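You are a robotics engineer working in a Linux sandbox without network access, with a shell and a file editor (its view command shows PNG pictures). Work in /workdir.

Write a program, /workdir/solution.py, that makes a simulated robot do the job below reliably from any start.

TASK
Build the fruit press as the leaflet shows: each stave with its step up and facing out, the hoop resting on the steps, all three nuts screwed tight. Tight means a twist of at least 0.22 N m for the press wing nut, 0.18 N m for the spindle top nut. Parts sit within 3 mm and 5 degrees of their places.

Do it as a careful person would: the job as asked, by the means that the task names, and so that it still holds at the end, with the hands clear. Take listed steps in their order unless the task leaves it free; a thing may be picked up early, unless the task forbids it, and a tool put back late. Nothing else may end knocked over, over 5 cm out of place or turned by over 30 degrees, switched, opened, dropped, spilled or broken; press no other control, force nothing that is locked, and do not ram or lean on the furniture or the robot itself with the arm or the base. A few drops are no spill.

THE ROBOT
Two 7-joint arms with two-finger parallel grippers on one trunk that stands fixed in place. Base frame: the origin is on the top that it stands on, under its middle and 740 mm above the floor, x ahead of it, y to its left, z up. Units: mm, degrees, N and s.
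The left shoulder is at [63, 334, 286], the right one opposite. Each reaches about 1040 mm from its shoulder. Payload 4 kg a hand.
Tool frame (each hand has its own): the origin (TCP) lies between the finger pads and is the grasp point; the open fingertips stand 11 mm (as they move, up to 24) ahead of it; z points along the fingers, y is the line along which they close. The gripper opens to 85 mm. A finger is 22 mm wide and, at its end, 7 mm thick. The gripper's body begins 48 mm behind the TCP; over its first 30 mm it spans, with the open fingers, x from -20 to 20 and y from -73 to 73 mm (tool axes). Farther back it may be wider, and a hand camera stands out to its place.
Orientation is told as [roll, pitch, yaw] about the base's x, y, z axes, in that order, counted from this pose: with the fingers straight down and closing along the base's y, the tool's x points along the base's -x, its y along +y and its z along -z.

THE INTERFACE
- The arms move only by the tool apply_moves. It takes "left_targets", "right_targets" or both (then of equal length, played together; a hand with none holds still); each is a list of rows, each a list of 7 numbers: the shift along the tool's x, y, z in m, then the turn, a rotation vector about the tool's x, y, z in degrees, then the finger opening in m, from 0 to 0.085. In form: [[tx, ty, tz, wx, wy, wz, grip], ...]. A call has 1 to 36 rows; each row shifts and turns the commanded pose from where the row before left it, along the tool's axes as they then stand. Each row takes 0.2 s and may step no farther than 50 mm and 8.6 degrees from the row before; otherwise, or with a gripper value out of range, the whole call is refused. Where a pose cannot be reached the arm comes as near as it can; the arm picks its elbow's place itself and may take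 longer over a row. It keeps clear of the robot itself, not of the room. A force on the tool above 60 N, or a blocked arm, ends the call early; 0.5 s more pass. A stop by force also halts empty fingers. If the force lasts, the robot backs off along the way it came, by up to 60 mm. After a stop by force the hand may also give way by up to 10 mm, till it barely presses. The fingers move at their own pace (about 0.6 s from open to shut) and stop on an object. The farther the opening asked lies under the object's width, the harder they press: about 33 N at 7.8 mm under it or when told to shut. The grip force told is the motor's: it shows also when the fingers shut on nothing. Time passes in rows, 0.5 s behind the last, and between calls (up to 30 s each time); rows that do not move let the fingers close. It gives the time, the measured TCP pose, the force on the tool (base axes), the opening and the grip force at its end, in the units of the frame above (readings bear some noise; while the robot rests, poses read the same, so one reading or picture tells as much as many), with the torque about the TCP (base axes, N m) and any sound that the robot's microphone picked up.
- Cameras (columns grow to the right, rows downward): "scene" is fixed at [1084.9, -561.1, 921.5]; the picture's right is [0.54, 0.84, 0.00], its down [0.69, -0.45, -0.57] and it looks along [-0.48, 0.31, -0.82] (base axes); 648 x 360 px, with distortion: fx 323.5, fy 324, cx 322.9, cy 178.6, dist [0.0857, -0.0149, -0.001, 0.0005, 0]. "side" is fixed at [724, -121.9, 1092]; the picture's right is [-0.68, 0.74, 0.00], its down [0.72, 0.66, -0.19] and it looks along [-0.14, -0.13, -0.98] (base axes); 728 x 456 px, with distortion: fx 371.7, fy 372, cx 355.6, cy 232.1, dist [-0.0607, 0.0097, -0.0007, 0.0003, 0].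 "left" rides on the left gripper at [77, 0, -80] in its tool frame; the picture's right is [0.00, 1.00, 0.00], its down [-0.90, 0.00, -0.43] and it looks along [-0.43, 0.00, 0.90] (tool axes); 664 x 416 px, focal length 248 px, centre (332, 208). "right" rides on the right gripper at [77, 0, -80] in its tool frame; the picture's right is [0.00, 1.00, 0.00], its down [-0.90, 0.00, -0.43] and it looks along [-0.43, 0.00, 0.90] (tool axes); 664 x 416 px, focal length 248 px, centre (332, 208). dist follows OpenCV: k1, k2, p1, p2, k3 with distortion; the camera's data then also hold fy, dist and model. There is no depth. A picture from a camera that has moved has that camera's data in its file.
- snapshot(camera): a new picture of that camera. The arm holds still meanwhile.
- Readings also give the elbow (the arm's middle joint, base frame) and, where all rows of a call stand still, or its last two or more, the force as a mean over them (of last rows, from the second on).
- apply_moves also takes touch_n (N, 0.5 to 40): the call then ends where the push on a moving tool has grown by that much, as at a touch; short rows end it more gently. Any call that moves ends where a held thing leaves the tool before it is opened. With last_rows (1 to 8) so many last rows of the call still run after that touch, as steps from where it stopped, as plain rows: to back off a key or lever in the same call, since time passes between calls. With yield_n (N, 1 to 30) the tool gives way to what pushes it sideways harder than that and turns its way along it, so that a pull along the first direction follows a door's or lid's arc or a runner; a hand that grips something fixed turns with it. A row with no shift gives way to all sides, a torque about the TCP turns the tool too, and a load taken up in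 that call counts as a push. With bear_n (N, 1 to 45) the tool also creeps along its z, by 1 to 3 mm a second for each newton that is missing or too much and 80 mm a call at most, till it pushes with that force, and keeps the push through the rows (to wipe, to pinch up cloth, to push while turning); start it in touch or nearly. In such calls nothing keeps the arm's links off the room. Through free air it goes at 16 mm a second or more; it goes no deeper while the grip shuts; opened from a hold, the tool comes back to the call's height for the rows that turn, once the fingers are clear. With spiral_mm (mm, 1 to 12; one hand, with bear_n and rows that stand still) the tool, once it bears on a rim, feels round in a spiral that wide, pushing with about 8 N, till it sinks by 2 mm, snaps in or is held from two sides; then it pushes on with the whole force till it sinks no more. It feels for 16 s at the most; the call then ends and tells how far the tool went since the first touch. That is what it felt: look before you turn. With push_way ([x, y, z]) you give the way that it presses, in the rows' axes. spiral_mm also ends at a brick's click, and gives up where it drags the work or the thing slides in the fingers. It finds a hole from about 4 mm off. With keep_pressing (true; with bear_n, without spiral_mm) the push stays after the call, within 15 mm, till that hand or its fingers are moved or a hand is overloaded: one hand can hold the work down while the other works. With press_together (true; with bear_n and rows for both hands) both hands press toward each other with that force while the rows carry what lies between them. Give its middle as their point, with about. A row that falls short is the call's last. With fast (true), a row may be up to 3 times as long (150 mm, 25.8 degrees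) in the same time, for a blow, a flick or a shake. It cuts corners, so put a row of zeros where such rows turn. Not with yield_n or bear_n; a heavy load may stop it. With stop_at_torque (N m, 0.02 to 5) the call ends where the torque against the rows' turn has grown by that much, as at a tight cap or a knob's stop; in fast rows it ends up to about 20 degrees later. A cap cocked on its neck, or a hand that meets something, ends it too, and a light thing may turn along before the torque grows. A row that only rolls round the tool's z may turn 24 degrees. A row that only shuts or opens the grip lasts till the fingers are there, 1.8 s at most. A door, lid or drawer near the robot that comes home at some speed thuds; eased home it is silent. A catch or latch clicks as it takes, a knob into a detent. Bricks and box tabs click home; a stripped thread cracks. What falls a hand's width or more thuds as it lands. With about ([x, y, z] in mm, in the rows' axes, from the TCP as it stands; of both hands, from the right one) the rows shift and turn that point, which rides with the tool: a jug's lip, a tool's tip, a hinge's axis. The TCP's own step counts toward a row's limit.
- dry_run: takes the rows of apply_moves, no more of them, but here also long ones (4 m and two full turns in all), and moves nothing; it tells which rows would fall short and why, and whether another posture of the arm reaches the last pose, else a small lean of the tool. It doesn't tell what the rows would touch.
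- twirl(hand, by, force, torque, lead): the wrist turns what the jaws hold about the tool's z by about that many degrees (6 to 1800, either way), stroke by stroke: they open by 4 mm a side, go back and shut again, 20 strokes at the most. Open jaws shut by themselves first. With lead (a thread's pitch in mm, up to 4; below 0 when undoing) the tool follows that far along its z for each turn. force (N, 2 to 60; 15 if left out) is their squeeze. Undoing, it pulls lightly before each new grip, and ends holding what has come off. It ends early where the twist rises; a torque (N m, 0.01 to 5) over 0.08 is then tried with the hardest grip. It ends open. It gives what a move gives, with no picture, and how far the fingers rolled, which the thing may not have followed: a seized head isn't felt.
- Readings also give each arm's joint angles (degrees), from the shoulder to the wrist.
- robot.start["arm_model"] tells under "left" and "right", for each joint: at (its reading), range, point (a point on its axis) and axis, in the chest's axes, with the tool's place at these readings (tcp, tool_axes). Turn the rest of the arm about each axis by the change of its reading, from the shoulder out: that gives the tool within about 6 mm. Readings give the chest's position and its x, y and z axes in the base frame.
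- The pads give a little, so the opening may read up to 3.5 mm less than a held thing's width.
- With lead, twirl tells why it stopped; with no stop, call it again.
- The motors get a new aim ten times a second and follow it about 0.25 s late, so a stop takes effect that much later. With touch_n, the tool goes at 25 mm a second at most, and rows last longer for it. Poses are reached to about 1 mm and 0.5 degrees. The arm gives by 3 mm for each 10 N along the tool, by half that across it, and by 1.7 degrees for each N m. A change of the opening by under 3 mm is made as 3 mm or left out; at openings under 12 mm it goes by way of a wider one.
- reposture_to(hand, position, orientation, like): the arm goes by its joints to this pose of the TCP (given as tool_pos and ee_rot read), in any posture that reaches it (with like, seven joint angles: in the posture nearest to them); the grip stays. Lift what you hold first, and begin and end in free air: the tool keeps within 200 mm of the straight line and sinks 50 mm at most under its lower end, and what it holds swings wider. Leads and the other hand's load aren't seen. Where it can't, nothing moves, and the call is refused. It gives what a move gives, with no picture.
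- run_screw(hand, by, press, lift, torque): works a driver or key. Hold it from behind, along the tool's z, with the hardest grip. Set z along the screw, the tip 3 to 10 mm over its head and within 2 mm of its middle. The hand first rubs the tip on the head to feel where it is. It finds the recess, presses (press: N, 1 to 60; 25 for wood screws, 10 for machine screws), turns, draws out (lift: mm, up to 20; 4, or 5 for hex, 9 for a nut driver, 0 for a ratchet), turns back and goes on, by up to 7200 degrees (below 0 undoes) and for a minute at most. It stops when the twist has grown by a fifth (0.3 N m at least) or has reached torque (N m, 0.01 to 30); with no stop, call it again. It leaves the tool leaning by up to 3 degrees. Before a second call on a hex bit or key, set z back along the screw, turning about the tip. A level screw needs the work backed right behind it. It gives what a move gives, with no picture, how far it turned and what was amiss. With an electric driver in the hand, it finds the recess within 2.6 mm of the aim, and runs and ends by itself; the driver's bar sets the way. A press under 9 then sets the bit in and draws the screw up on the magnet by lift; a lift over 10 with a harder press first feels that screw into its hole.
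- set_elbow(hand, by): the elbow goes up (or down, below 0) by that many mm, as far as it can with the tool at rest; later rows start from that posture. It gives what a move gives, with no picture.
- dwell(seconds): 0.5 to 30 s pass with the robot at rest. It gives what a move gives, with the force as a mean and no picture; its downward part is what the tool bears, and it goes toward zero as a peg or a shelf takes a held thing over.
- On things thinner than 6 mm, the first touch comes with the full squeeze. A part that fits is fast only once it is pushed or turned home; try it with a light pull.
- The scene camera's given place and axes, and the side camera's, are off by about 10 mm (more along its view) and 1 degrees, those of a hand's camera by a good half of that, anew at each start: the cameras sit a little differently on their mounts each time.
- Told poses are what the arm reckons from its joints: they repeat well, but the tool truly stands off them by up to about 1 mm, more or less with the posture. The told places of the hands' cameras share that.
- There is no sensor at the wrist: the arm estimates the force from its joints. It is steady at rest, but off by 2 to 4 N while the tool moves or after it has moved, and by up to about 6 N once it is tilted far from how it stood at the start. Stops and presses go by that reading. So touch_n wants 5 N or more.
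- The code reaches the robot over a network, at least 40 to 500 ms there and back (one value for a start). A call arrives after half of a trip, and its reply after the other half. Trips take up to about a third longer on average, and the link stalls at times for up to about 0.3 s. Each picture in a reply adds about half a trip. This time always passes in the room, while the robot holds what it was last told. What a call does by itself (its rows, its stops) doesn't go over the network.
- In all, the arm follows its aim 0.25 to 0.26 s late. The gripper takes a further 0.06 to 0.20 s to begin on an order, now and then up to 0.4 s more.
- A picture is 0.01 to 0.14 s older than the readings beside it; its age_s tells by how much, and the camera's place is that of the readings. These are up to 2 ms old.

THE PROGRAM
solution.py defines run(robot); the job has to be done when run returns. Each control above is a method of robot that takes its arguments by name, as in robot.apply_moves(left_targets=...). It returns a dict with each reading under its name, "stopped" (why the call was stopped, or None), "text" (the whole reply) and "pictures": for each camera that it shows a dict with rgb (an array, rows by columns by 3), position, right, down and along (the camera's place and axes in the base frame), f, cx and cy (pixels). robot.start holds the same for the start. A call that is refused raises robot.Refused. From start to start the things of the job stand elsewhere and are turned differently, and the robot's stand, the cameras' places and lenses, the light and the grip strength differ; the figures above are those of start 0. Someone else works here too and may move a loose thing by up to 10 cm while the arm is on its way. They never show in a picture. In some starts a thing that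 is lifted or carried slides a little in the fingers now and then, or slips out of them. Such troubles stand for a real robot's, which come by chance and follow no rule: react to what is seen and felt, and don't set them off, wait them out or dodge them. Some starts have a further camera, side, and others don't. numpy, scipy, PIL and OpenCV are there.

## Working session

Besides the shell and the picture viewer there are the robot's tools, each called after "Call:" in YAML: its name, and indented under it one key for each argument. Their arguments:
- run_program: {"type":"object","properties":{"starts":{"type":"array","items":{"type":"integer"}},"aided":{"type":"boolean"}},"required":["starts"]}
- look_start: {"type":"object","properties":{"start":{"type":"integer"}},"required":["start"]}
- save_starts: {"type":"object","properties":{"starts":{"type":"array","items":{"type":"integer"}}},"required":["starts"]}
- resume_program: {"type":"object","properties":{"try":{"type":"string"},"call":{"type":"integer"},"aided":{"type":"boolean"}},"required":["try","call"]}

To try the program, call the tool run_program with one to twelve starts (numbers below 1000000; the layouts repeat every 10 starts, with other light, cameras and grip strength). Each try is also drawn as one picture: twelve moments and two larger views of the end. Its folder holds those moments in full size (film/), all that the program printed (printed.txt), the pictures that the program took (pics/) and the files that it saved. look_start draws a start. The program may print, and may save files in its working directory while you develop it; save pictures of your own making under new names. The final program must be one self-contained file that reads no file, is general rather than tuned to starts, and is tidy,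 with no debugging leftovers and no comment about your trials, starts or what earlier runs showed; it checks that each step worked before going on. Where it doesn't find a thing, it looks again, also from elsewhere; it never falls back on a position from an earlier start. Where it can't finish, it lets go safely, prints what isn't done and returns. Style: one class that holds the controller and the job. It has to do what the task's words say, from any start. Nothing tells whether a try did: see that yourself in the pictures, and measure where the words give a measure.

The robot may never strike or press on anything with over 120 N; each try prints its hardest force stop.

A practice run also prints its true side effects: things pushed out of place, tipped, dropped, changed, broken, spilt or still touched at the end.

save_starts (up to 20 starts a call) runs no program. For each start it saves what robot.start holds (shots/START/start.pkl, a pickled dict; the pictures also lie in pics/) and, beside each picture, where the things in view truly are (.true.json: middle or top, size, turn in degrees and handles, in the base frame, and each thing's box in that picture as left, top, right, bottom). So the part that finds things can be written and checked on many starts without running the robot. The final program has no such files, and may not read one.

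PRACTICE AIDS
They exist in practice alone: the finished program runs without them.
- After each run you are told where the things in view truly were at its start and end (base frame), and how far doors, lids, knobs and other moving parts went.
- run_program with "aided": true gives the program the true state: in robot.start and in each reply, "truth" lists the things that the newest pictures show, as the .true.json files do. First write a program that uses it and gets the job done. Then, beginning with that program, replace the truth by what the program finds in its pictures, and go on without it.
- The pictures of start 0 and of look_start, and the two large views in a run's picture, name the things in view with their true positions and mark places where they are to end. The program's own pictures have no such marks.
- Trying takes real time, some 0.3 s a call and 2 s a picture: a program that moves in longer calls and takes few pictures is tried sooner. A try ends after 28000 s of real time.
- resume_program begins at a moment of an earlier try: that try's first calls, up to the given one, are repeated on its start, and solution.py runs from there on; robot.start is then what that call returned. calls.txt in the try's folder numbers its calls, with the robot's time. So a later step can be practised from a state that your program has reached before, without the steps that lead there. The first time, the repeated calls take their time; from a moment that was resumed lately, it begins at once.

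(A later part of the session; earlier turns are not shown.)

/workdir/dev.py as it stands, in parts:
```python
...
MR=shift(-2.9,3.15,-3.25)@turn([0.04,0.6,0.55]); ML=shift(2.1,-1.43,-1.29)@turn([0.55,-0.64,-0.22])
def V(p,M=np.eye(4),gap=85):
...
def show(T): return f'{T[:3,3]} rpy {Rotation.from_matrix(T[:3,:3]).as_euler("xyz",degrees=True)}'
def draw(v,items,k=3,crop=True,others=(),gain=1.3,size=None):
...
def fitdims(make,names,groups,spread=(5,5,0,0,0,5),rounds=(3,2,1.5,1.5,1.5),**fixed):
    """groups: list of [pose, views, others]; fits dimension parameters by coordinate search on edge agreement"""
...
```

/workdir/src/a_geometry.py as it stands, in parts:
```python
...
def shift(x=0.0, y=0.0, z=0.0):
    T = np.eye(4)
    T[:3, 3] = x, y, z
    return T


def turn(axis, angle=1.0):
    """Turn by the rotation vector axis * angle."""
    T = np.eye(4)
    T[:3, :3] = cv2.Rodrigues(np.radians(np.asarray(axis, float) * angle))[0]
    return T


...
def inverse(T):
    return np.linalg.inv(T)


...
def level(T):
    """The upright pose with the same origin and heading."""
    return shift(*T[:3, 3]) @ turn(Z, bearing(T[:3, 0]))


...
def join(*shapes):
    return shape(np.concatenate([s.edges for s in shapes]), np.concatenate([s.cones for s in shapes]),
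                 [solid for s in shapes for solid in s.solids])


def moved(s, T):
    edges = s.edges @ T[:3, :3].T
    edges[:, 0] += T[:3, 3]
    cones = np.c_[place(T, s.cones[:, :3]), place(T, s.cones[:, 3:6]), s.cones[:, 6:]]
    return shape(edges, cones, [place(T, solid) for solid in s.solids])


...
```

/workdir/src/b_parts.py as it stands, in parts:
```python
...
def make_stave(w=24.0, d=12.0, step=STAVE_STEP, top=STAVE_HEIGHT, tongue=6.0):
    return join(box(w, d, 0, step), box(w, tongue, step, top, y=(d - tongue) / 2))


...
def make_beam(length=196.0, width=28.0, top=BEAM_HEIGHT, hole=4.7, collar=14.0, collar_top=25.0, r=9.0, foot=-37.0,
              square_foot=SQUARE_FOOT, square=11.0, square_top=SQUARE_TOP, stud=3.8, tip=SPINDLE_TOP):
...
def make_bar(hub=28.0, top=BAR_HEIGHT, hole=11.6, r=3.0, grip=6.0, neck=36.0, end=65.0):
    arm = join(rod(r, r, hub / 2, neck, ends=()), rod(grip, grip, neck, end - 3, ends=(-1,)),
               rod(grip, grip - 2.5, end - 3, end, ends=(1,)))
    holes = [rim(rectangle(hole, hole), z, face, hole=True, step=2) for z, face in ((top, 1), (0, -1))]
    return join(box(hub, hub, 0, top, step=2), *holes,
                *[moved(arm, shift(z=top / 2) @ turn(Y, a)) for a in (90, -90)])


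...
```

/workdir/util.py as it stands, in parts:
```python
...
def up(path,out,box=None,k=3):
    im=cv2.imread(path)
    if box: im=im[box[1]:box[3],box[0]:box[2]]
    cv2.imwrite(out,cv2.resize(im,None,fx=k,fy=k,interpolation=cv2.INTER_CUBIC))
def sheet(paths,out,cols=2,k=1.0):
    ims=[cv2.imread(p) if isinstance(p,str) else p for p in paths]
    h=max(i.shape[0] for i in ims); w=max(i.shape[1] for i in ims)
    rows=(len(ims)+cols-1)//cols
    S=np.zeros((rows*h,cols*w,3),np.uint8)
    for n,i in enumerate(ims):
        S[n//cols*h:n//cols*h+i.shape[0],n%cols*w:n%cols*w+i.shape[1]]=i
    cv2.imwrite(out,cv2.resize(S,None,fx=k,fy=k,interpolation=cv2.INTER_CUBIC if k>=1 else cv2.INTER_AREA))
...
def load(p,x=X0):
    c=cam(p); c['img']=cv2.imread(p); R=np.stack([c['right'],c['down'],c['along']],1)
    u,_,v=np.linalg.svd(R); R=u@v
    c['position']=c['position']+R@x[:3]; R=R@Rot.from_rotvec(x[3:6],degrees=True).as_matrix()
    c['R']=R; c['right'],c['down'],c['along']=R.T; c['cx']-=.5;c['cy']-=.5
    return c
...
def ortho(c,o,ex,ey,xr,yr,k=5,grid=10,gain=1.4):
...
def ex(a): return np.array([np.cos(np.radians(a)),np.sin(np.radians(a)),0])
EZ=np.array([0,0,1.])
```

View /workdir/v/a.png

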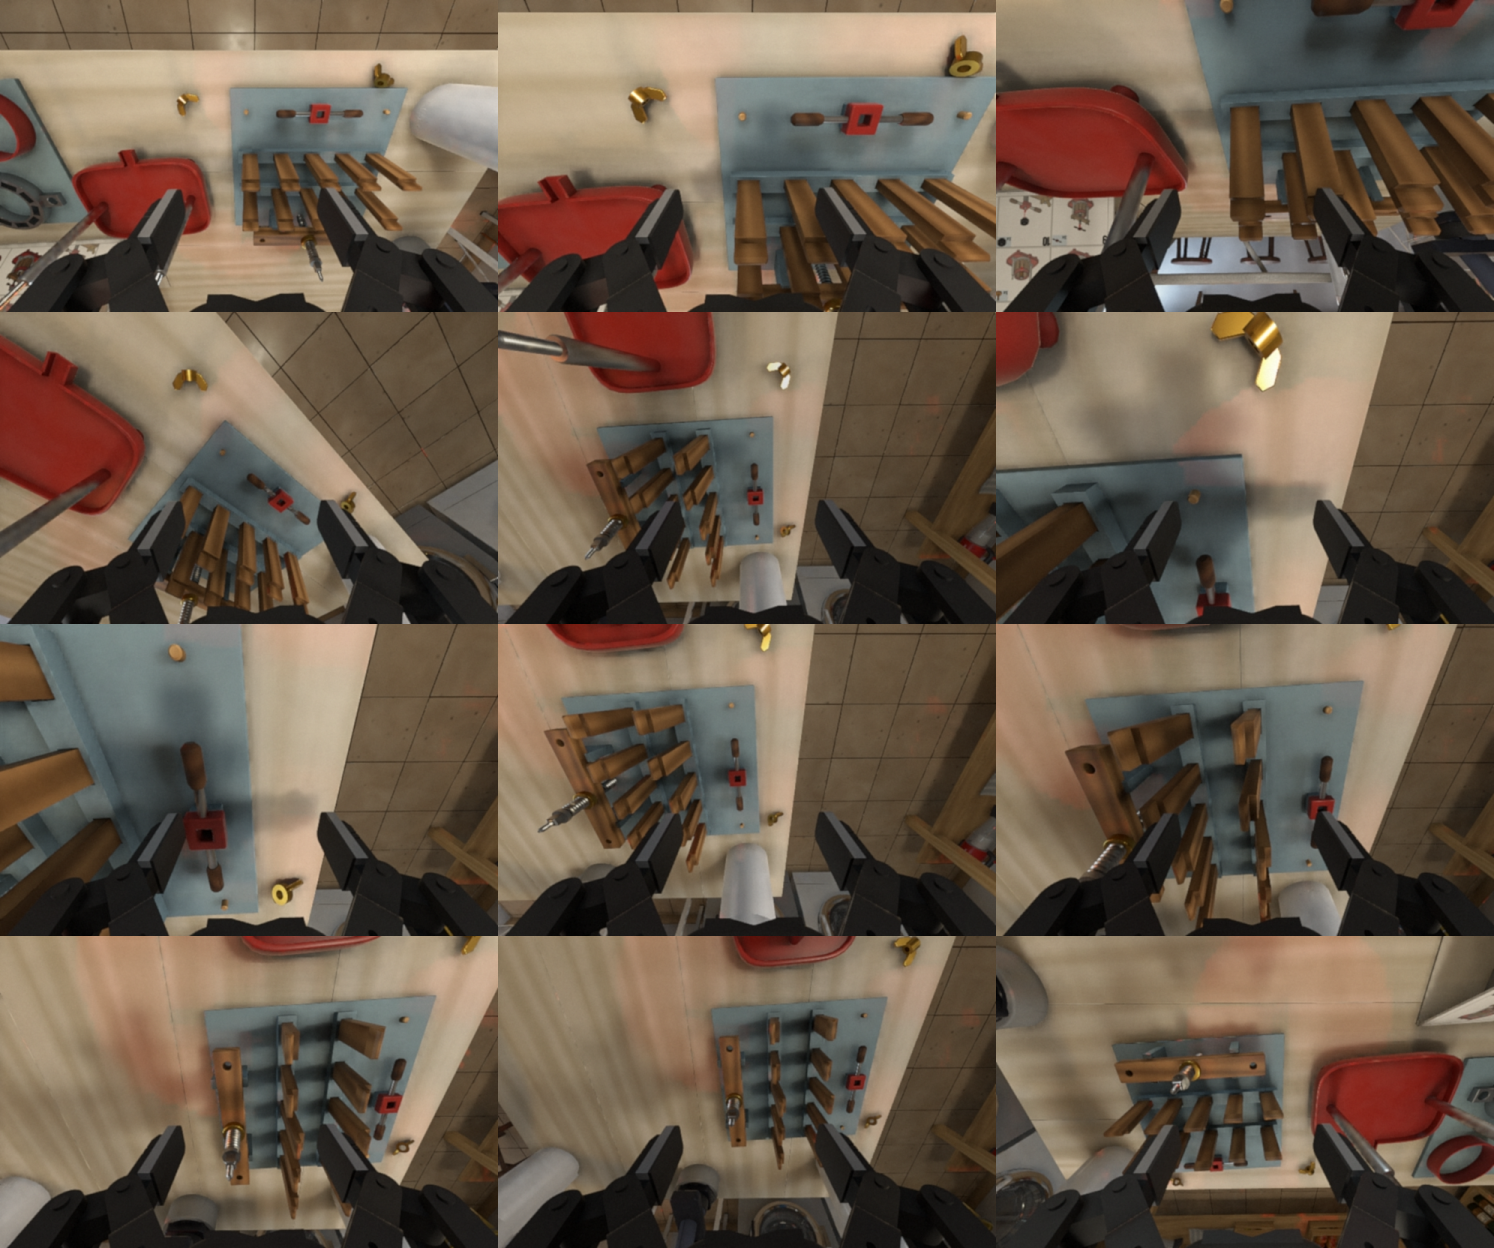

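View /workdir/v/b.png

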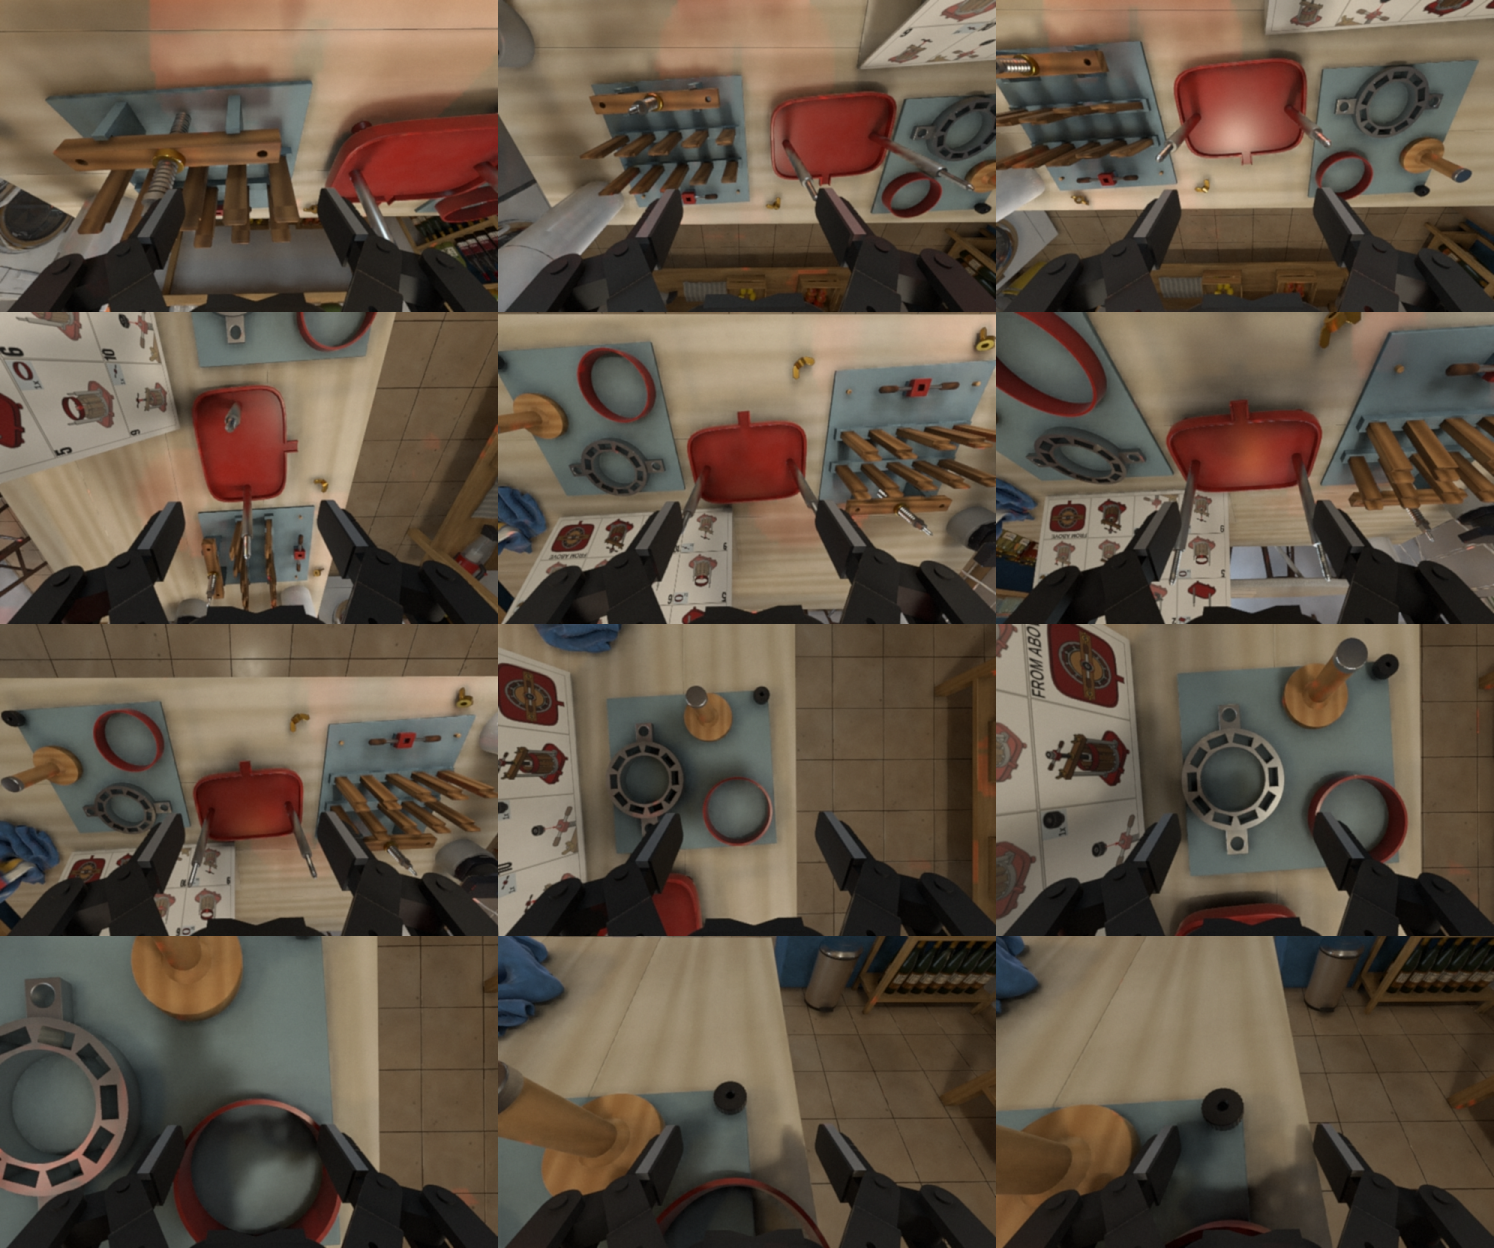

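```bash
cd /workdir && python -c "
import pickle,numpy as np
np.set_printoptions(precision=2,suppress=True,linewidth=160)
st=pickle.load(open('shots/0/start.pkl','rb'))
print(st.keys())
print(st['arm_model']['right'])
print(st['text'][:1500])
for s in range(20):
    st=pickle.load(open(f'shots/{s}/start.pkl','rb'))
    print(s,st['left_tool_pos'],st['left_ee_rot'],st['right_tool_pos'],st['right_ee_rot'],st['chest position'],np.round(st['right_joint angles']),np.round(st['pictures']['scene']['position']))
"; python kin.py | head -40
```

```text
dict_keys(['stopped', 'text', 'clock', 'left_tool_pos', 'left_ee_rot', 'left_wrist_force', 'left_ft_torque', 'left_finger_gap', 'left_finger_force', 'left_joint angles', 'left_elbow', 'right_tool_pos', 'right_ee_rot', 'right_wrist_force', 'right_ft_torque', 'right_finger_gap', 'right_finger_force', 'right_joint angles', 'right_elbow', 'chest position', 'chest axes', 'pictures', 'arm_model'])
{'at': [-16.27, 26.21, 28.54, 76.33, -12.27, 80.59, -135.7], 'range': [[-175.0, 175.0], [-126.0, 126.0], [-175.0, 175.0], [2.0, 145.0], [-175.0, 175.0], [-117.0, 117.0], [-175.0, 175.0]], 'point': [[60.0, -330.0, -128.3], [58.5, -335.2, 0.0], [145.9, -367.3, 188.8], [239.3, -388.7, 376.2], [390.5, -527.8, 340.5], [465.3, -600.7, 323.0], [465.1, -600.6, 155.5]], 'axis': [[0.0, 0.0, 1.0], [0.2801, 0.96, 0.0], [-0.4239, 0.1237, -0.8972], [0.6576, 0.7232, -0.211], [-0.7053, 0.6894, 0.165], [0.6988, 0.7153, -0.0013], [0.002, -0.0001, 1.0]], 'slides': [False, False, False, False, False, False, False], 'tcp': [464.8, -600.6, 13.5], 'tool_axes': [[-1.0, 0.0006, 0.002], [0.0006, 1.0, 0.0001], [-0.002, 0.0001, -1.0]]}
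clock: 0.0
left_tool_pos: [460.0, -4.4, 372.2]
left_ee_rot: [0.0, 0.0, 0.0]
left_wrist_force: [0.0, 0.0, 0.0]
left_ft_torque: [0.0, 0.0, 0.0]
left_finger_gap: 85.3
left_finger_force: 0.1
left_joint angles: [38.7, 29.7, -2.1, 54.7, 1.1, 95.5, 139.5]
left_elbow: [226.0, 204.0, 650.9]
right_tool_pos: [464.9, -600.6, 299.6]
right_ee_rot: [0.0, 0.1, 0.0]
right_wrist_force: [0.0, 0.0, 0.0]
right_ft_torque: [0.0, 0.0, 0.0]
right_finger_gap: 85.3
right_finger_force: 0.0
right_joint angles: [-16.3, 26.2, 28.5, 76.3, -12.3, 80.6, -135.7]
right_elbow: [238.9, -389.0, 662.0]
chest position: [0.1, -0.0, 285.8]
chest axes: [[1.0, 0.0, 0.0], [0.0, 1.0, 0.0], [0.0, 0.0, 1.0]]
0 [460.0, -4.4, 372.2] [0.0, 0.0, 0.0] [464.9, -600.6, 299.6] [0.0, 0.1, 0.0] [0.1, -0.0, 285.8] [ -16.   26.   28.   76.  -12.   81. -136.] [1085. -561.  922.]
1 [459.6, -3.5, 368.7] [0.0, 0.0, 0.0] [392.7, -437.4, 325.7] [0.0, 0.0, 0.0] [-0.1, -0.0, 285.9] [  50.   20.   92.   99.  -20.   82. -135.] [ 1314. -1092.   869.]
2 [453.9, -73.6, 371.8] [0.0, 0.0, 0.0] [452.5, -600.7, 269.0] [-0.1, 0.0, 0.1] [0.1, -0.1, 285.7] [ -21.   25.   21.   83.   -9.   74. -137.] [1074. -735.  874.]
3 [459.0, -26.7, 371.7] [0.0, 0.0, 0.0] [390.5, -435.9, 303.1] [0.0, 0.0, 0.0] [0.0, -0.1, 285.7] [  49.   21.   90.  102.  -21.   79. -134.] [1224. -529.  841.]
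4 [538.1, -76.6, 293.8] [0.0, 0.0, 0.0] [472.5, -526.3, 347.6] [0.0, 0.0, -0.1] [-0.1, 0.1, 285.8] [   2.   23.   43.   76.  -15.   88. -140.] [1116. -584.  913.]
5 [457.8, -41.9, 371.2] [0.0, 0.0, 0.0] [384.1, -495.6, 315.5] [0.0, 0.0, 0.0] [0.1, 0.1, 285.9] [   1.    8.   34.   97.   -5.   76. -147.] [1236. -556.  775.]
6 [486.4, 242.6, 309.0] [0.0, 0.0, 0.0] [363.9, -95.9, 351.6] [0.0, -0.1, 0.1] [-0.0, 0.2, 285.9] [ 23.  11. -18.  87.   3.  83. 139.] [1045.  190.  928.]
7 [458.4, -35.7, 371.5] [0.0, 0.0, 0.0] [376.6, -500.5, 338.0] [0.0, 0.0, 0.0] [-0.1, -0.0, 285.8] [  -0.    7.   32.   94.   -4.   80. -147.] [1276. -678.  703.]
8 [543.0, 24.5, 288.2] [0.0, 0.0, 0.0] [383.1, -496.5, 369.6] [0.0, 0.0, 0.0] [0.0, 0.1, 285.7] [   1.    7.   33.   88.   -4.   86. -148.] [1150. -511.  880.]
9 [424.3, 178.9, 293.7] [-0.1, -0.1, 0.1] [421.8, -184.0, 361.7] [0.0, 0.0, 0.0] [0.0, -0.1, 285.8] [-10.  14. -41.  84.   9.  86. 148.] [1413.   72. 1059.]
10 [456.7, -53.3, 371.5] [0.0, 0.0, 0.0] [377.4, -529.9, 368.9] [-0.1, 0.0, 0.0] [0.0, 0.1, 285.9] [  -6.    8.   32.   87.   -4.   86. -142.] [1427. -928.  900.]
11 [450.7, -91.3, 275.6] [-0.1, 0.0, 0.0] [354.3, -517.0, 349.0] [0.0, 0.0, 0.0] [0.1, 0.1, 285.9] [  -9.    5.   26.   94.   -2.   82. -144.] [1319. -448.  739.]
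12 [453.9, -72.7, 371.9] [0.0, 0.0, 0.0] [416.4, -479.9, 364.3] [0.0, 0.0, 0.0] [0.1, 0.1, 285.9] [  20.   13.   55.   86.  -11.   86. -145.] [1526. -629.  970.]
13 [456.1, -59.5, 371.8] [0.0, 0.0, 0.0] [399.9, -464.8, 348.3] [-0.1, 0.1, -0.1] [0.0, 0.0, 285.8] [  24.    9.   54.   92.   -8.   82. -149.] [1148. -445.  942.]
14 [459.7, 5.0, 371.8] [0.0, 0.0, 0.0] [430.7, -515.9, 314.7] [0.0, 0.0, 0.1] [0.0, 0.1, 285.9] [  -0.   16.   36.   89.  -10.   78. -143.] [1251. -609.  728.]
15 [458.8, -34.1, 371.8] [0.0, 0.0, 0.0] [396.8, -523.1, 336.7] [0.0, 0.1, 0.1] [-0.2, 0.1, 285.8] [  -2.   12.   35.   90.   -7.   81. -142.] [1081. -468.  944.]
16 [376.3, 265.0, 314.2] [0.0, -0.1, 0.1] [437.7, -138.9, 273.0] [-0.1, 0.1, 0.0] [-0.0, 0.0, 285.9] [  2.  21. -34.  91.  12.  72. 141.] [1032.  341.  892.]
17 [457.7, -46.3, 371.7] [0.0, 0.0, 0.0] [444.6, -596.2, 281.8] [0.0, 0.0, 0.0] [0.1, 0.0, 285.7] [ -19.   24.   23.   83.   -9.   76. -137.] [1054. -681.  906.]
18 [459.0, 27.1, 371.7] [0.0, 0.0, 0.0] [375.1, -502.2, 333.8] [0.0, 0.0, 0.0] [-0.1, 0.0, 285.9] [  -1.    7.   32.   95.   -4.   79. -146.] [1185. -673.  767.]
19 [352.6, 130.9, 371.4] [0.0, -0.1, -0.2] [435.0, -149.7, 318.4] [0.0, -0.1, 0.0] [0.0, -0.2, 285.6] [ -2.  19. -39.  86.  12.  79. 143.] [1148.  130.  826.]
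[ 677.17 -328.39  371.53] [ 0.26 -0.11 -0.06]
[693.59  10.6  257.09] [  0.11 -32.06  90.08]
[694.54 -30.73 188.49] [ -0.19 -32.18  89.98]
[  60.01 -328.64 1330.43] [180.    -0.     0.01]
[[  60.1  -330.    157.5 ]
 [  60.12 -335.41  285.8 ]
 [  60.07 -341.75  496.22]
 [  60.07 -335.35  706.59]
 [  60.04 -328.98  915.03]
 [  60.06 -328.83 1020.93]
 [  60.03 -328.66 1188.43]]
[[ 0.  0.  1.]
 [-0.  1.  0.]
 [ 0.  0. -1.]
 [-0.  1.  0.]
 [-0. -0. -1.]
 [-0.  1. -0.]
 [ 0. -0. -1.]]
[[-1.  0. -0.]
 [-0. -1.  0.]
 [-0.  0.  1.]]
[  60.07  328.63 1330.45]
[[  60.1   330.    157.5 ]
 [  60.12  335.4   285.8 ]
 [  60.06  341.79  496.2 ]
 [  60.08  335.38  706.62]
 [  60.06  328.97  915.  ]
 [  60.06  328.77 1020.95]
 [  60.08  328.62 1188.45]]
[[ 0.  0. -1.]
 [-0.  1.  0.]
 [-0.  0.  1.]
 [-0.  1.  0.]
 [-0. -0.  1.]
 [-0.  1.  0.]
 [-0.  0.  1.]]
[[-1.  0. -0.]
 [-0. -1.  0.]
 [-0.  0.  1.]]
```

```bash
cd /workdir && python -c "
import json,glob,numpy as np
for s in range(20):
    d={}
    for f in glob.glob(f'shots/{s}/pics/*.true.json'):
        for t in json.load(open(f))['things']:
            if 'stave' in t['name']: d.setdefault('st',set()).add(tuple(t['centre']))
            else: d[t['name']]=t
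    st=np.array(list(d.pop('st')))
    print(s,'rack',st.mean(0)[:2].round(),len(st),' | '.join(f\"{k.split()[-1][:4]} {[int(x) for x in v['centre']]} y{int(v['yaw'])} t{v['tilt']}\" for k,v in sorted(d.items())))
"
```

```text
0 rack [ 265. -225.] 10 base [559, -186, 102] y5 t0 | hoop [776, -316, 21] y3 t0 | spin [265, -118, 75] y0 t0 | bar [265, -335, 24] y0 t0 | plun [931, -268, 54] y3 t0 | ring [828, -163, 17] y3 t0
1 rack [ 265. -225.] 10 base [559, -176, 102] y3 t0 | hoop [789, -334, 21] y160 t0 | spin [265, -118, 75] y0 t0 | bar [197, -352, 14] y-9 t0 | plun [929, -269, 54] y-2 t0 | ring [835, -156, 17] y-2 t0
2 rack [ 261. -206.] 10 base [563, -201, 102] y-5 t0 | hoop [771, -298, 21] y-2 t0 | spin [257, -99, 75] y2 t0 | bar [258, -350, 14] y36 t0 | plun [972, -346, 54] y-5 t0 | ring [837, -150, 17] y-2 t0
3 rack [ 266. -224.] 10 base [554, -171, 102] y-1 t0 | hoop [782, -354, 21] y14 t0 | spin [275, -117, 75] y-5 t0 | bar [257, -333, 24] y-5 t0 | plun [946, -341, 54] y96 t0 | ring [815, -146, 17] y0 t0
4 rack [ 268. -226.] 10 base [550, -180, 102] y0 t0 | hoop [718, -360, 18] y-107 t5 | spin [265, -119, 75] y2 t0 | bar [249, -349, 20] y-102 t23 | plun [935, -256, 54] y2 t0 | ring [833, -149, 17] y2 t0
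5 rack [ 270. -222.] 10 base [550, -180, 102] y0 t0 | hoop [683, -353, 18] y169 t5 | spin [272, -115, 75] y-1 t0 | bar [323, -390, 14] y158 t90 | plun [827, -276, 54] y-81 t0 | ring [825, -156, 17] y0 t0
6 rack [ 180. -115.] 10 base [376, 124, 102] y42 t0 | hoop [616, 158, 21] y-136 t0 | spin [109, -35, 75] y41 t0 | bar [384, -151, 14] y42 t90 | plun [788, 326, 52] y126 t10 | ring [564, 338, 17] y41 t0
7 rack [ 268. -211.] 10 base [549, -194, 102] y-10 t0 | hoop [764, -324, 21] y-1 t0 | spin [269, -104, 75] y-1 t0 | bar [267, -321, 24] y-1 t0 | plun [985, -341, 52] y-64 t10 | ring [850, -171, 17] y169 t0
8 rack [ 265. -225.] 10 base [550, -180, 102] y0 t0 | hoop [753, -334, 21] y-40 t0 | spin [265, -118, 75] y0 t0 | bar [237, -348, 20] y-124 t17 | plun [984, -359, 52] y62 t11 | ring [874, -155, 17] y170 t0
9 rack [ 199. -119.] 10 base [374, 122, 102] y44 t0 | hoop [616, 183, 21] y45 t0 | spin [122, -44, 75] y46 t0 | bar [298, -217, 14] y56 t0 | plun [747, 371, 51] y47 t9 | ring [552, 332, 17] y45 t0
10 rack [ 265. -225.] 10 base [559, -186, 102] y5 t0 | hoop [776, -316, 21] y3 t0 | spin [265, -118, 75] y0 t0 | bar [265, -335, 24] y0 t0 | plun [931, -268, 54] y3 t0 | ring [828, -163, 17] y3 t0
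11 rack [ 265. -225.] 10 base [559, -176, 102] y3 t0 | hoop [789, -335, 21] y160 t0 | spin [265, -118, 75] y0 t0 | bar [197, -352, 14] y-9 t0 | plun [929, -269, 54] y-2 t0 | ring [835, -156, 17] y-2 t0
12 rack [ 261. -206.] 10 base [563, -202, 102] y-5 t0 | hoop [771, -298, 21] y-2 t0 | spin [257, -99, 75] y2 t0 | bar [258, -350, 14] y36 t0 | plun [972, -347, 54] y-5 t0 | ring [837, -151, 17] y-2 t0
13 rack [ 266. -224.] 10 base [554, -171, 102] y-1 t0 | hoop [782, -354, 21] y14 t0 | spin [275, -117, 75] y-5 t0 | bar [257, -333, 24] y-5 t0 | plun [946, -341, 54] y96 t0 | ring [815, -146, 17] y0 t0
14 rack [ 268. -226.] 10 base [550, -180, 102] y0 t0 | hoop [718, -360, 18] y-107 t5 | spin [265, -119, 75] y2 t0 | bar [249, -349, 20] y-102 t23 | plun [935, -256, 54] y2 t0 | ring [833, -149, 17] y2 t0
15 rack [ 270. -222.] 10 base [550, -180, 102] y0 t0 | hoop [683, -353, 18] y169 t5 | spin [272, -115, 75] y-1 t0 | bar [324, -389, 14] y158 t90 | plun [827, -276, 54] y-81 t0 | ring [825, -156, 17] y0 t0
16 rack [ 180. -115.] 10 base [376, 124, 102] y42 t0 | hoop [616, 158, 21] y-136 t0 | spin [109, -35, 75] y41 t0 | bar [384, -151, 14] y42 t90 | plun [788, 326, 52] y126 t10 | ring [564, 338, 17] y41 t0
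17 rack [ 268. -211.] 10 base [549, -194, 102] y-10 t0 | hoop [764, -324, 21] y-1 t0 | spin [269, -104, 75] y-1 t0 | bar [267, -321, 24] y-1 t0 | plun [985, -341, 52] y-64 t10 | ring [850, -171, 17] y169 t0
18 rack [ 265. -225.] 10 base [550, -180, 102] y0 t0 | hoop [753, -334, 21] y-40 t0 | spin [265, -118, 75] y0 t0 | bar [237, -348, 20] y-124 t17 | plun [984, -359, 52] y62 t11 | ring [874, -155, 17] y170 t0
19 rack [ 199. -119.] 10 base [374, 122, 102] y44 t0 | hoop [616, 183, 21] y45 t0 | spin [122, -44, 75] y46 t0 | bar [298, -217, 14] y56 t0 | plun [747, 371, 51] y47 t9 | ring [552, 332, 17] y45 t0
```

```bash
cd /workdir && cat t3.py; cat > t4.py <<'E'
from dev import *
from util import ortho, load, ex, EZ
c=load('runs/003_start0/r9.png'); 
ims=[ortho(load(f'runs/003_start0/r{i}.png'),(265,-205,z),ex(3),ex(93),(-150,150),(-150,150),k=2.5,gain=1.6) for i,z in [(9,8),(13,8),(8,24),(11,24)]]
sheet(ims,'v/a.png',2)
E
python t4.py
```

```text
from dev import *
R=lambda *ii:[V(f'runs/003_start0/r{i}.png',MR) for i in ii]
ims=[]
def go(make,names,T,views,spread=(5,5,0,0,0,5),others=(),n=2,**kw):
    t=time.time(); r=fit(make(**kw),T,views,spread,others=others); print(make.__name__,show(r.pose),r.share,r.count,time.time()-t)
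    g=[[r.pose,views,others]]; P=fitdims(make,names,g,spread,**kw)
    for v in views[:n]: ims.append(draw(v,[(make(**P),g[0][0])],4,size=480))
go(make_base,['a','b','power','wall','top','low','post_x','r','shoulder','stud','cone'],shift(558,-175.5)@turn(Z,5),R(17,14,15,16,18,13,4))
go(make_ring,['inner','outer','top','slot_w','slot_d','slot_r','ear_w','ear_end','ear_top','hole','hole_x'],shift(828,-163,8)@turn(Z,3),R(20,21,19,24,17)+[V('runs/002_start0/leaf_all.png',MR)])
go(make_hoop,['inner','outer'],shift(776,-316,8),R(20,19,17))
go(make_plunger,['r','disc','stem','neck','cap','top'],shift(931,-268,8),R(20,21,19)+[V('runs/002_start0/leaf_all.png',MR)])
go(make_top_nut,['r','top','hole'],shift(967,-357,8),R(23,22,20,19,24))
go(make_bar,['hub','hole','r','grip','neck','end'],shift(265,-335,18),R(1,0))
sheet(ims,'v/a.png',4)
```

View /workdir/v/a.png

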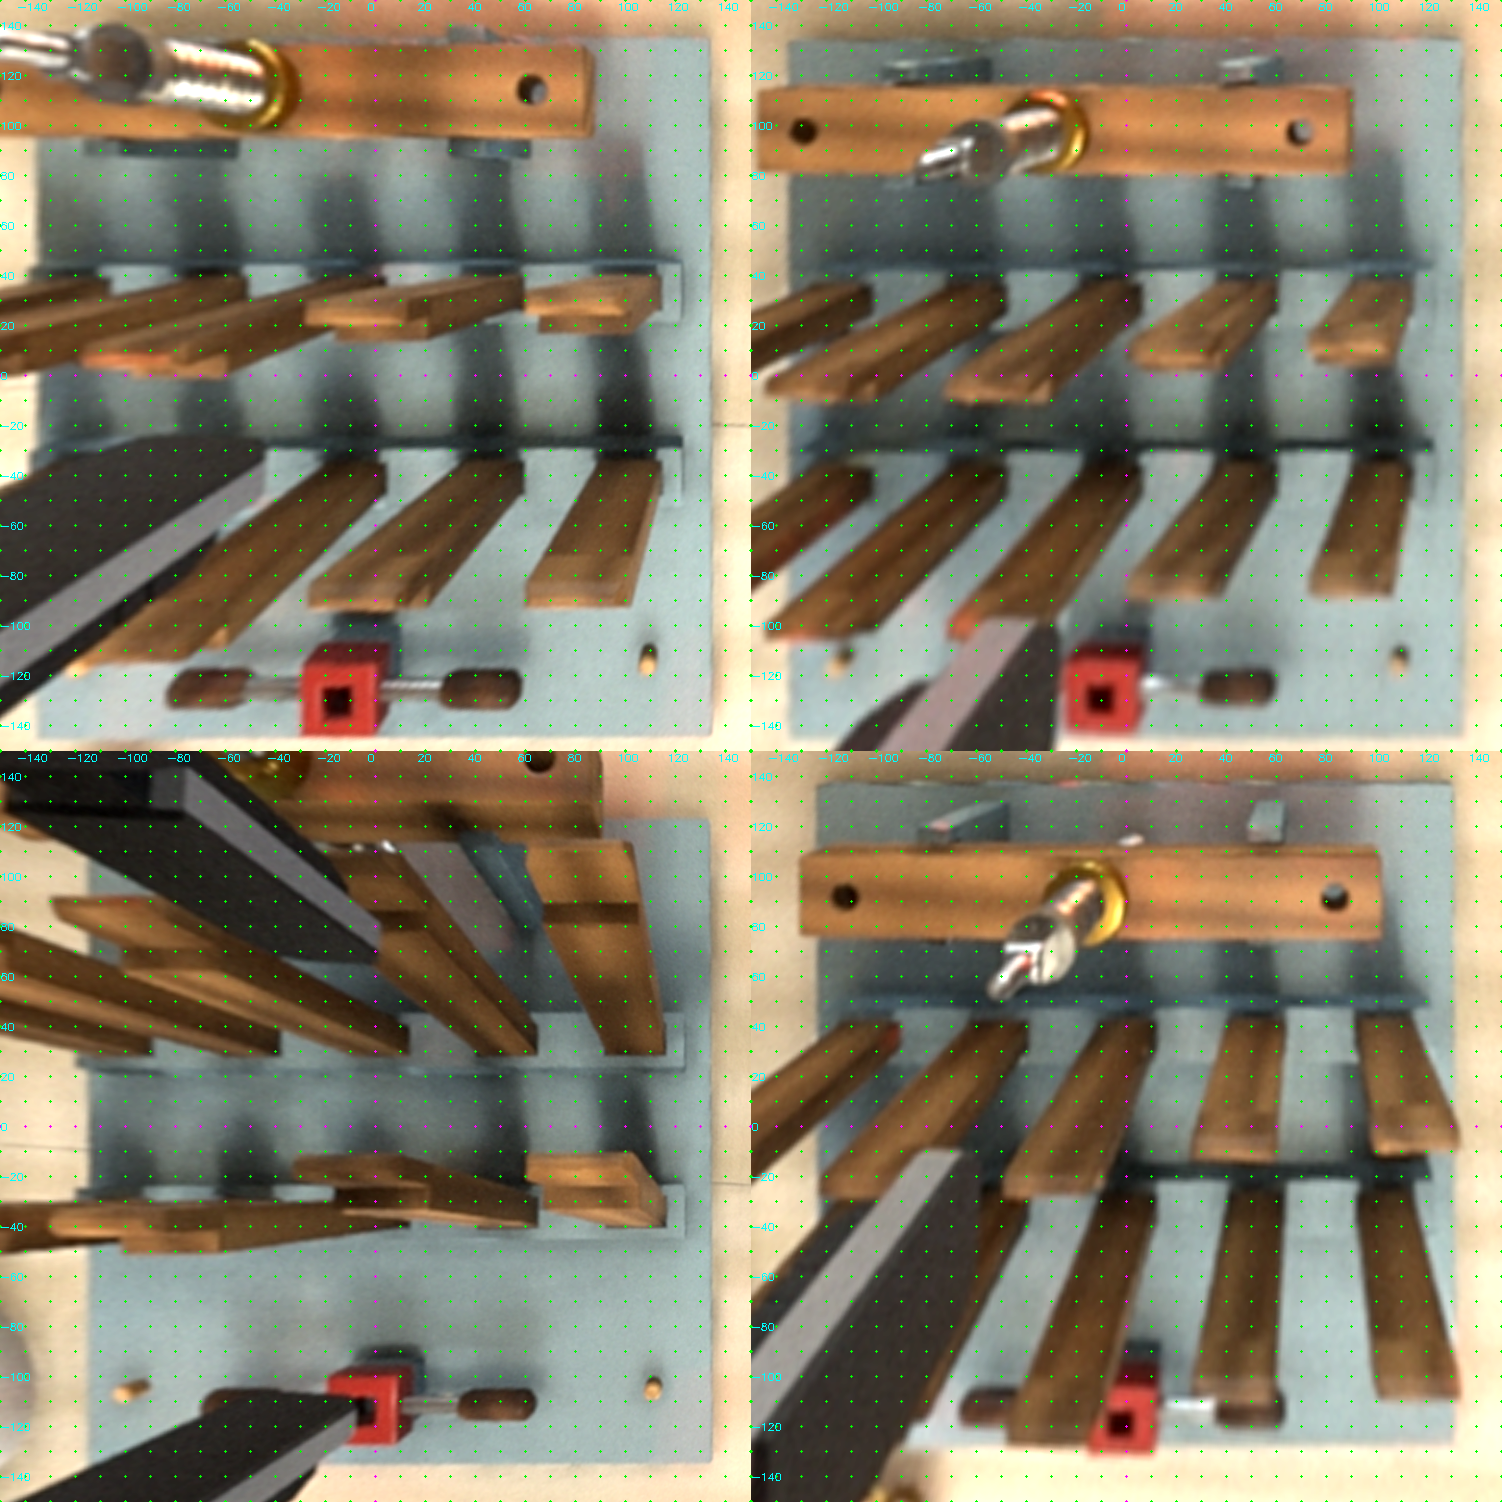

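```bash
cd /workdir && cat > t5.py <<'E'
from dev import *
R=lambda *ii:[V(f'runs/003_start0/r{i}.png',MR) for i in ii]
ims=[]
def go(make,names,T,views,spread=(5,5,0,0,0,5),others=(),n=2,**kw):
    t=time.time(); r=fit(make(**kw),T,views,spread,others=others); print(make.__name__,show(r.pose),r.share,r.count,time.time()-t)
    g=[[r.pose,views,others]]; P=fitdims(make,names,g,spread,**kw)
    for v in views[:n]: ims.append(draw(v,[(make(**P),g[0][0])],4,size=500,others=others))
    return g[0][0]
T=shift(265,-205)@turn(Z,3)
st=join(*[moved(make_stave(),s) for s in RACK_SLOTS])
r=fit(st,T,R(7,8,9,11,13),(5,5,0,0,0,3)); T=r.pose; print(show(T),r.share)
beam=(make_beam(),T@RACK_BEAM)
go(make_rack,['w','y0','y1','rail_w','rail_d','rail_top','peg_x','peg_y','peg_top','peg','block','rest_x','rest_w','rest_d','rest_top'],T,R(12,8,11,6,5,9,13),spread=(0,0,0,0,0,0),others=[(st,T),beam,(make_bar(),T@shift(0,-110,18))],n=3)
B=go(make_beam,['length','width','top','hole','collar','collar_top','r','square_foot','square','square_top','stud','tip'],T@RACK_BEAM,R(12,9,11,7,4),others=[(st,T)],n=3)
print(show(inverse(T)@B))
sheet(ims,'v/a.png',3)
E
python t5.py
```

```text
[ 265.   -204.62    0.  ] rpy [0.   0.   3.21] 0.27574998388805066
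make_rack [ 265.   -204.62    0.  ] rpy [0.   0.   3.21] 0.2048219485042275 2351 0.21503233909606934
{'w': 269.55, 'y0': -145.3, 'y1': 134.15, 'rail_w': 247.15, 'rail_d': 21.2, 'rail_top': 20.7, 'peg_x': 109.7, 'peg_y': -110.4, 'peg_top': 16.95, 'peg': 3.2, 'block': 18.8, 'rest_x': 57.7, 'rest_w': 11.5, 'rest_d': 41.15, 'rest_top': 58.9} score 0.31
   [ 265.   -204.62    0.  ] rpy [0.   0.   3.21]
make_beam [258.75 -99.16  48.  ] rpy [0.   0.   3.07] 0.2604494648444366 1709 0.1155390739440918
{'length': 194.45, 'width': 27.6, 'top': 21.8, 'hole': 4.3, 'collar': 13.55, 'collar_top': 22.8, 'r': 8.5, 'square_foot': 65.7, 'square': 10.0, 'square_top': 76.15, 'stud': 2.3, 'tip': 93.1} score 0.327
   [259.   -98.85  48.  ] rpy [0.   0.   2.82]
[ -0.07 105.94  48.  ] rpy [ 0.    0.   -0.39]
```

View /workdir/v/a.png

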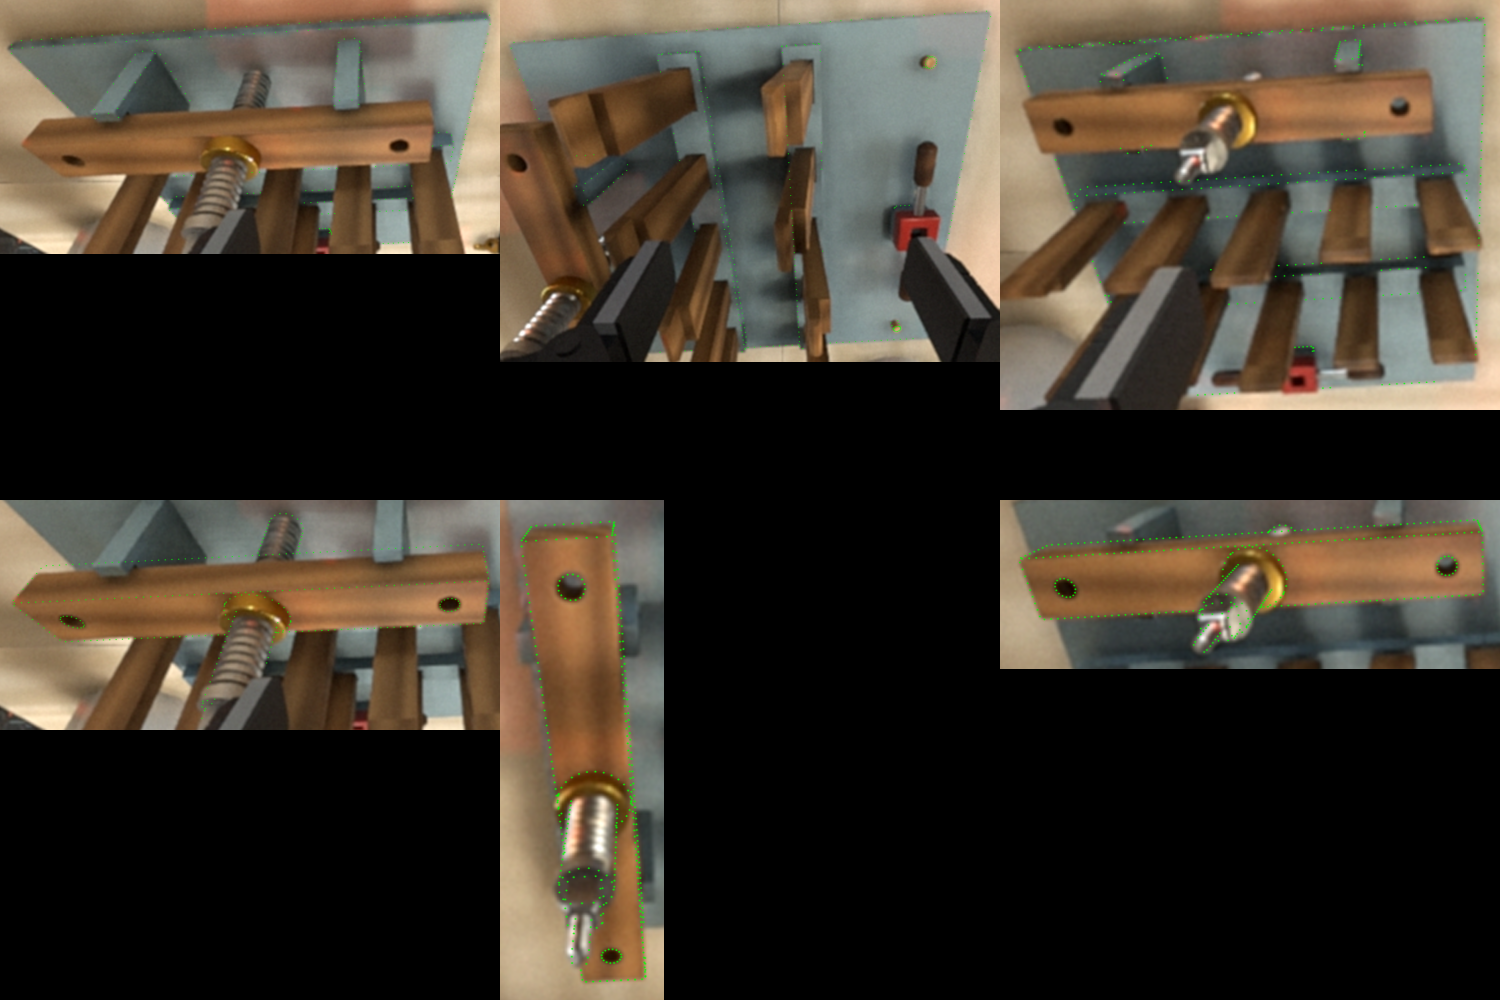

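```bash
cd /workdir && cat > t6.py <<'E'
from dev import *
from util import ortho, load, ex, EZ, up, tri, ray, onz
up('runs/003_start0/r10.png','v/a.png',(60,200,400,416),3)
up('runs/003_start0/r11.png','v/b.png',(0,0,332,300),3)
sheet(['v/a.png','v/b.png'],'v/a.png',2,0.7)
import pickle
ims=[]
for s in (6,9):
    st=pickle.load(open(f'shots/{s}/start.pkl','rb'))
    ims+=[st['pictures'][c]['rgb'][:,:,::-1] for c in ('scene','side')]
sheet(ims,'v/b.png',2)
E
python t6.py
```

```text
(no output)
```

View /workdir/v/b.png

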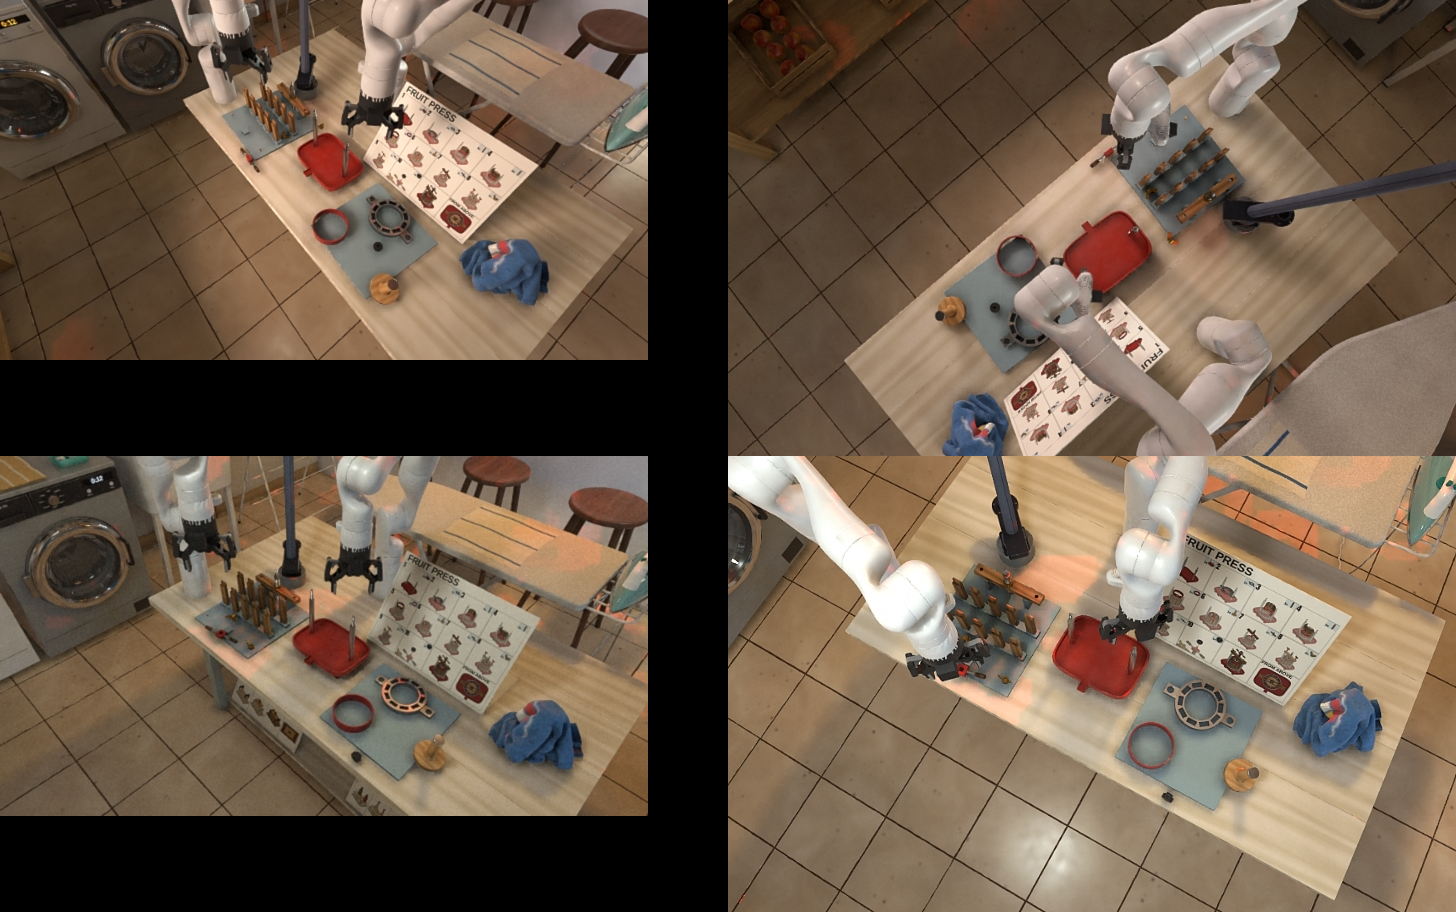

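```bash
cd /workdir && cat > t6.py <<'E'
from dev import *
def make_mast(r=45.,top=50.,r2=28.,top2=200.,r3=17.):
    return join(rod(r,r,0,top),rod(r2,r2,top,top2,ends=(1,)),rod(r3,r3,top2,900,ends=()))
def make_leaflet(w=440.,h=310.,lean=30.):
    return moved(box(w,3,0,h,y=1.5,step=8),turn(X,-lean))
R=lambda *ii:[V(f'runs/003_start0/r{i}.png',MR) for i in ii]
ims=[]
for v in R(9,10,13): ims.append(draw(v,[(make_mast(),shift(0,0))],1,crop=False))
import glob
L=[V(p,MR) for p in sorted(glob.glob('runs/002_start0/leaf*.png'))]+R(14,16,19,15)
T=shift(802,-55)
r=fit(make_leaflet(),T,L,(20,20,0,5,0,5),(20,15,10,6,3,2)); print(show(r.pose),r.share)
g=[[level(r.pose),L,()]]
P=fitdims(make_leaflet,['w','h','lean'],g,(10,10,0,0,0,3))
for v in (L[6],L[-3],L[-4]): ims.append(draw(v,[(make_leaflet(**P),g[0][0])],1,crop=False))
sheet(ims,'v/a.png',2)
E
python t6.py
```

```text
[808.39 -37.66   0.  ] rpy [-1.66  0.05  3.77] 0.35380872259489476
{'w': 441.75, 'h': 305.9, 'lean': 30.0} score 0.35
   [811.09 -37.5    0.  ] rpy [0.   0.   3.74]
```

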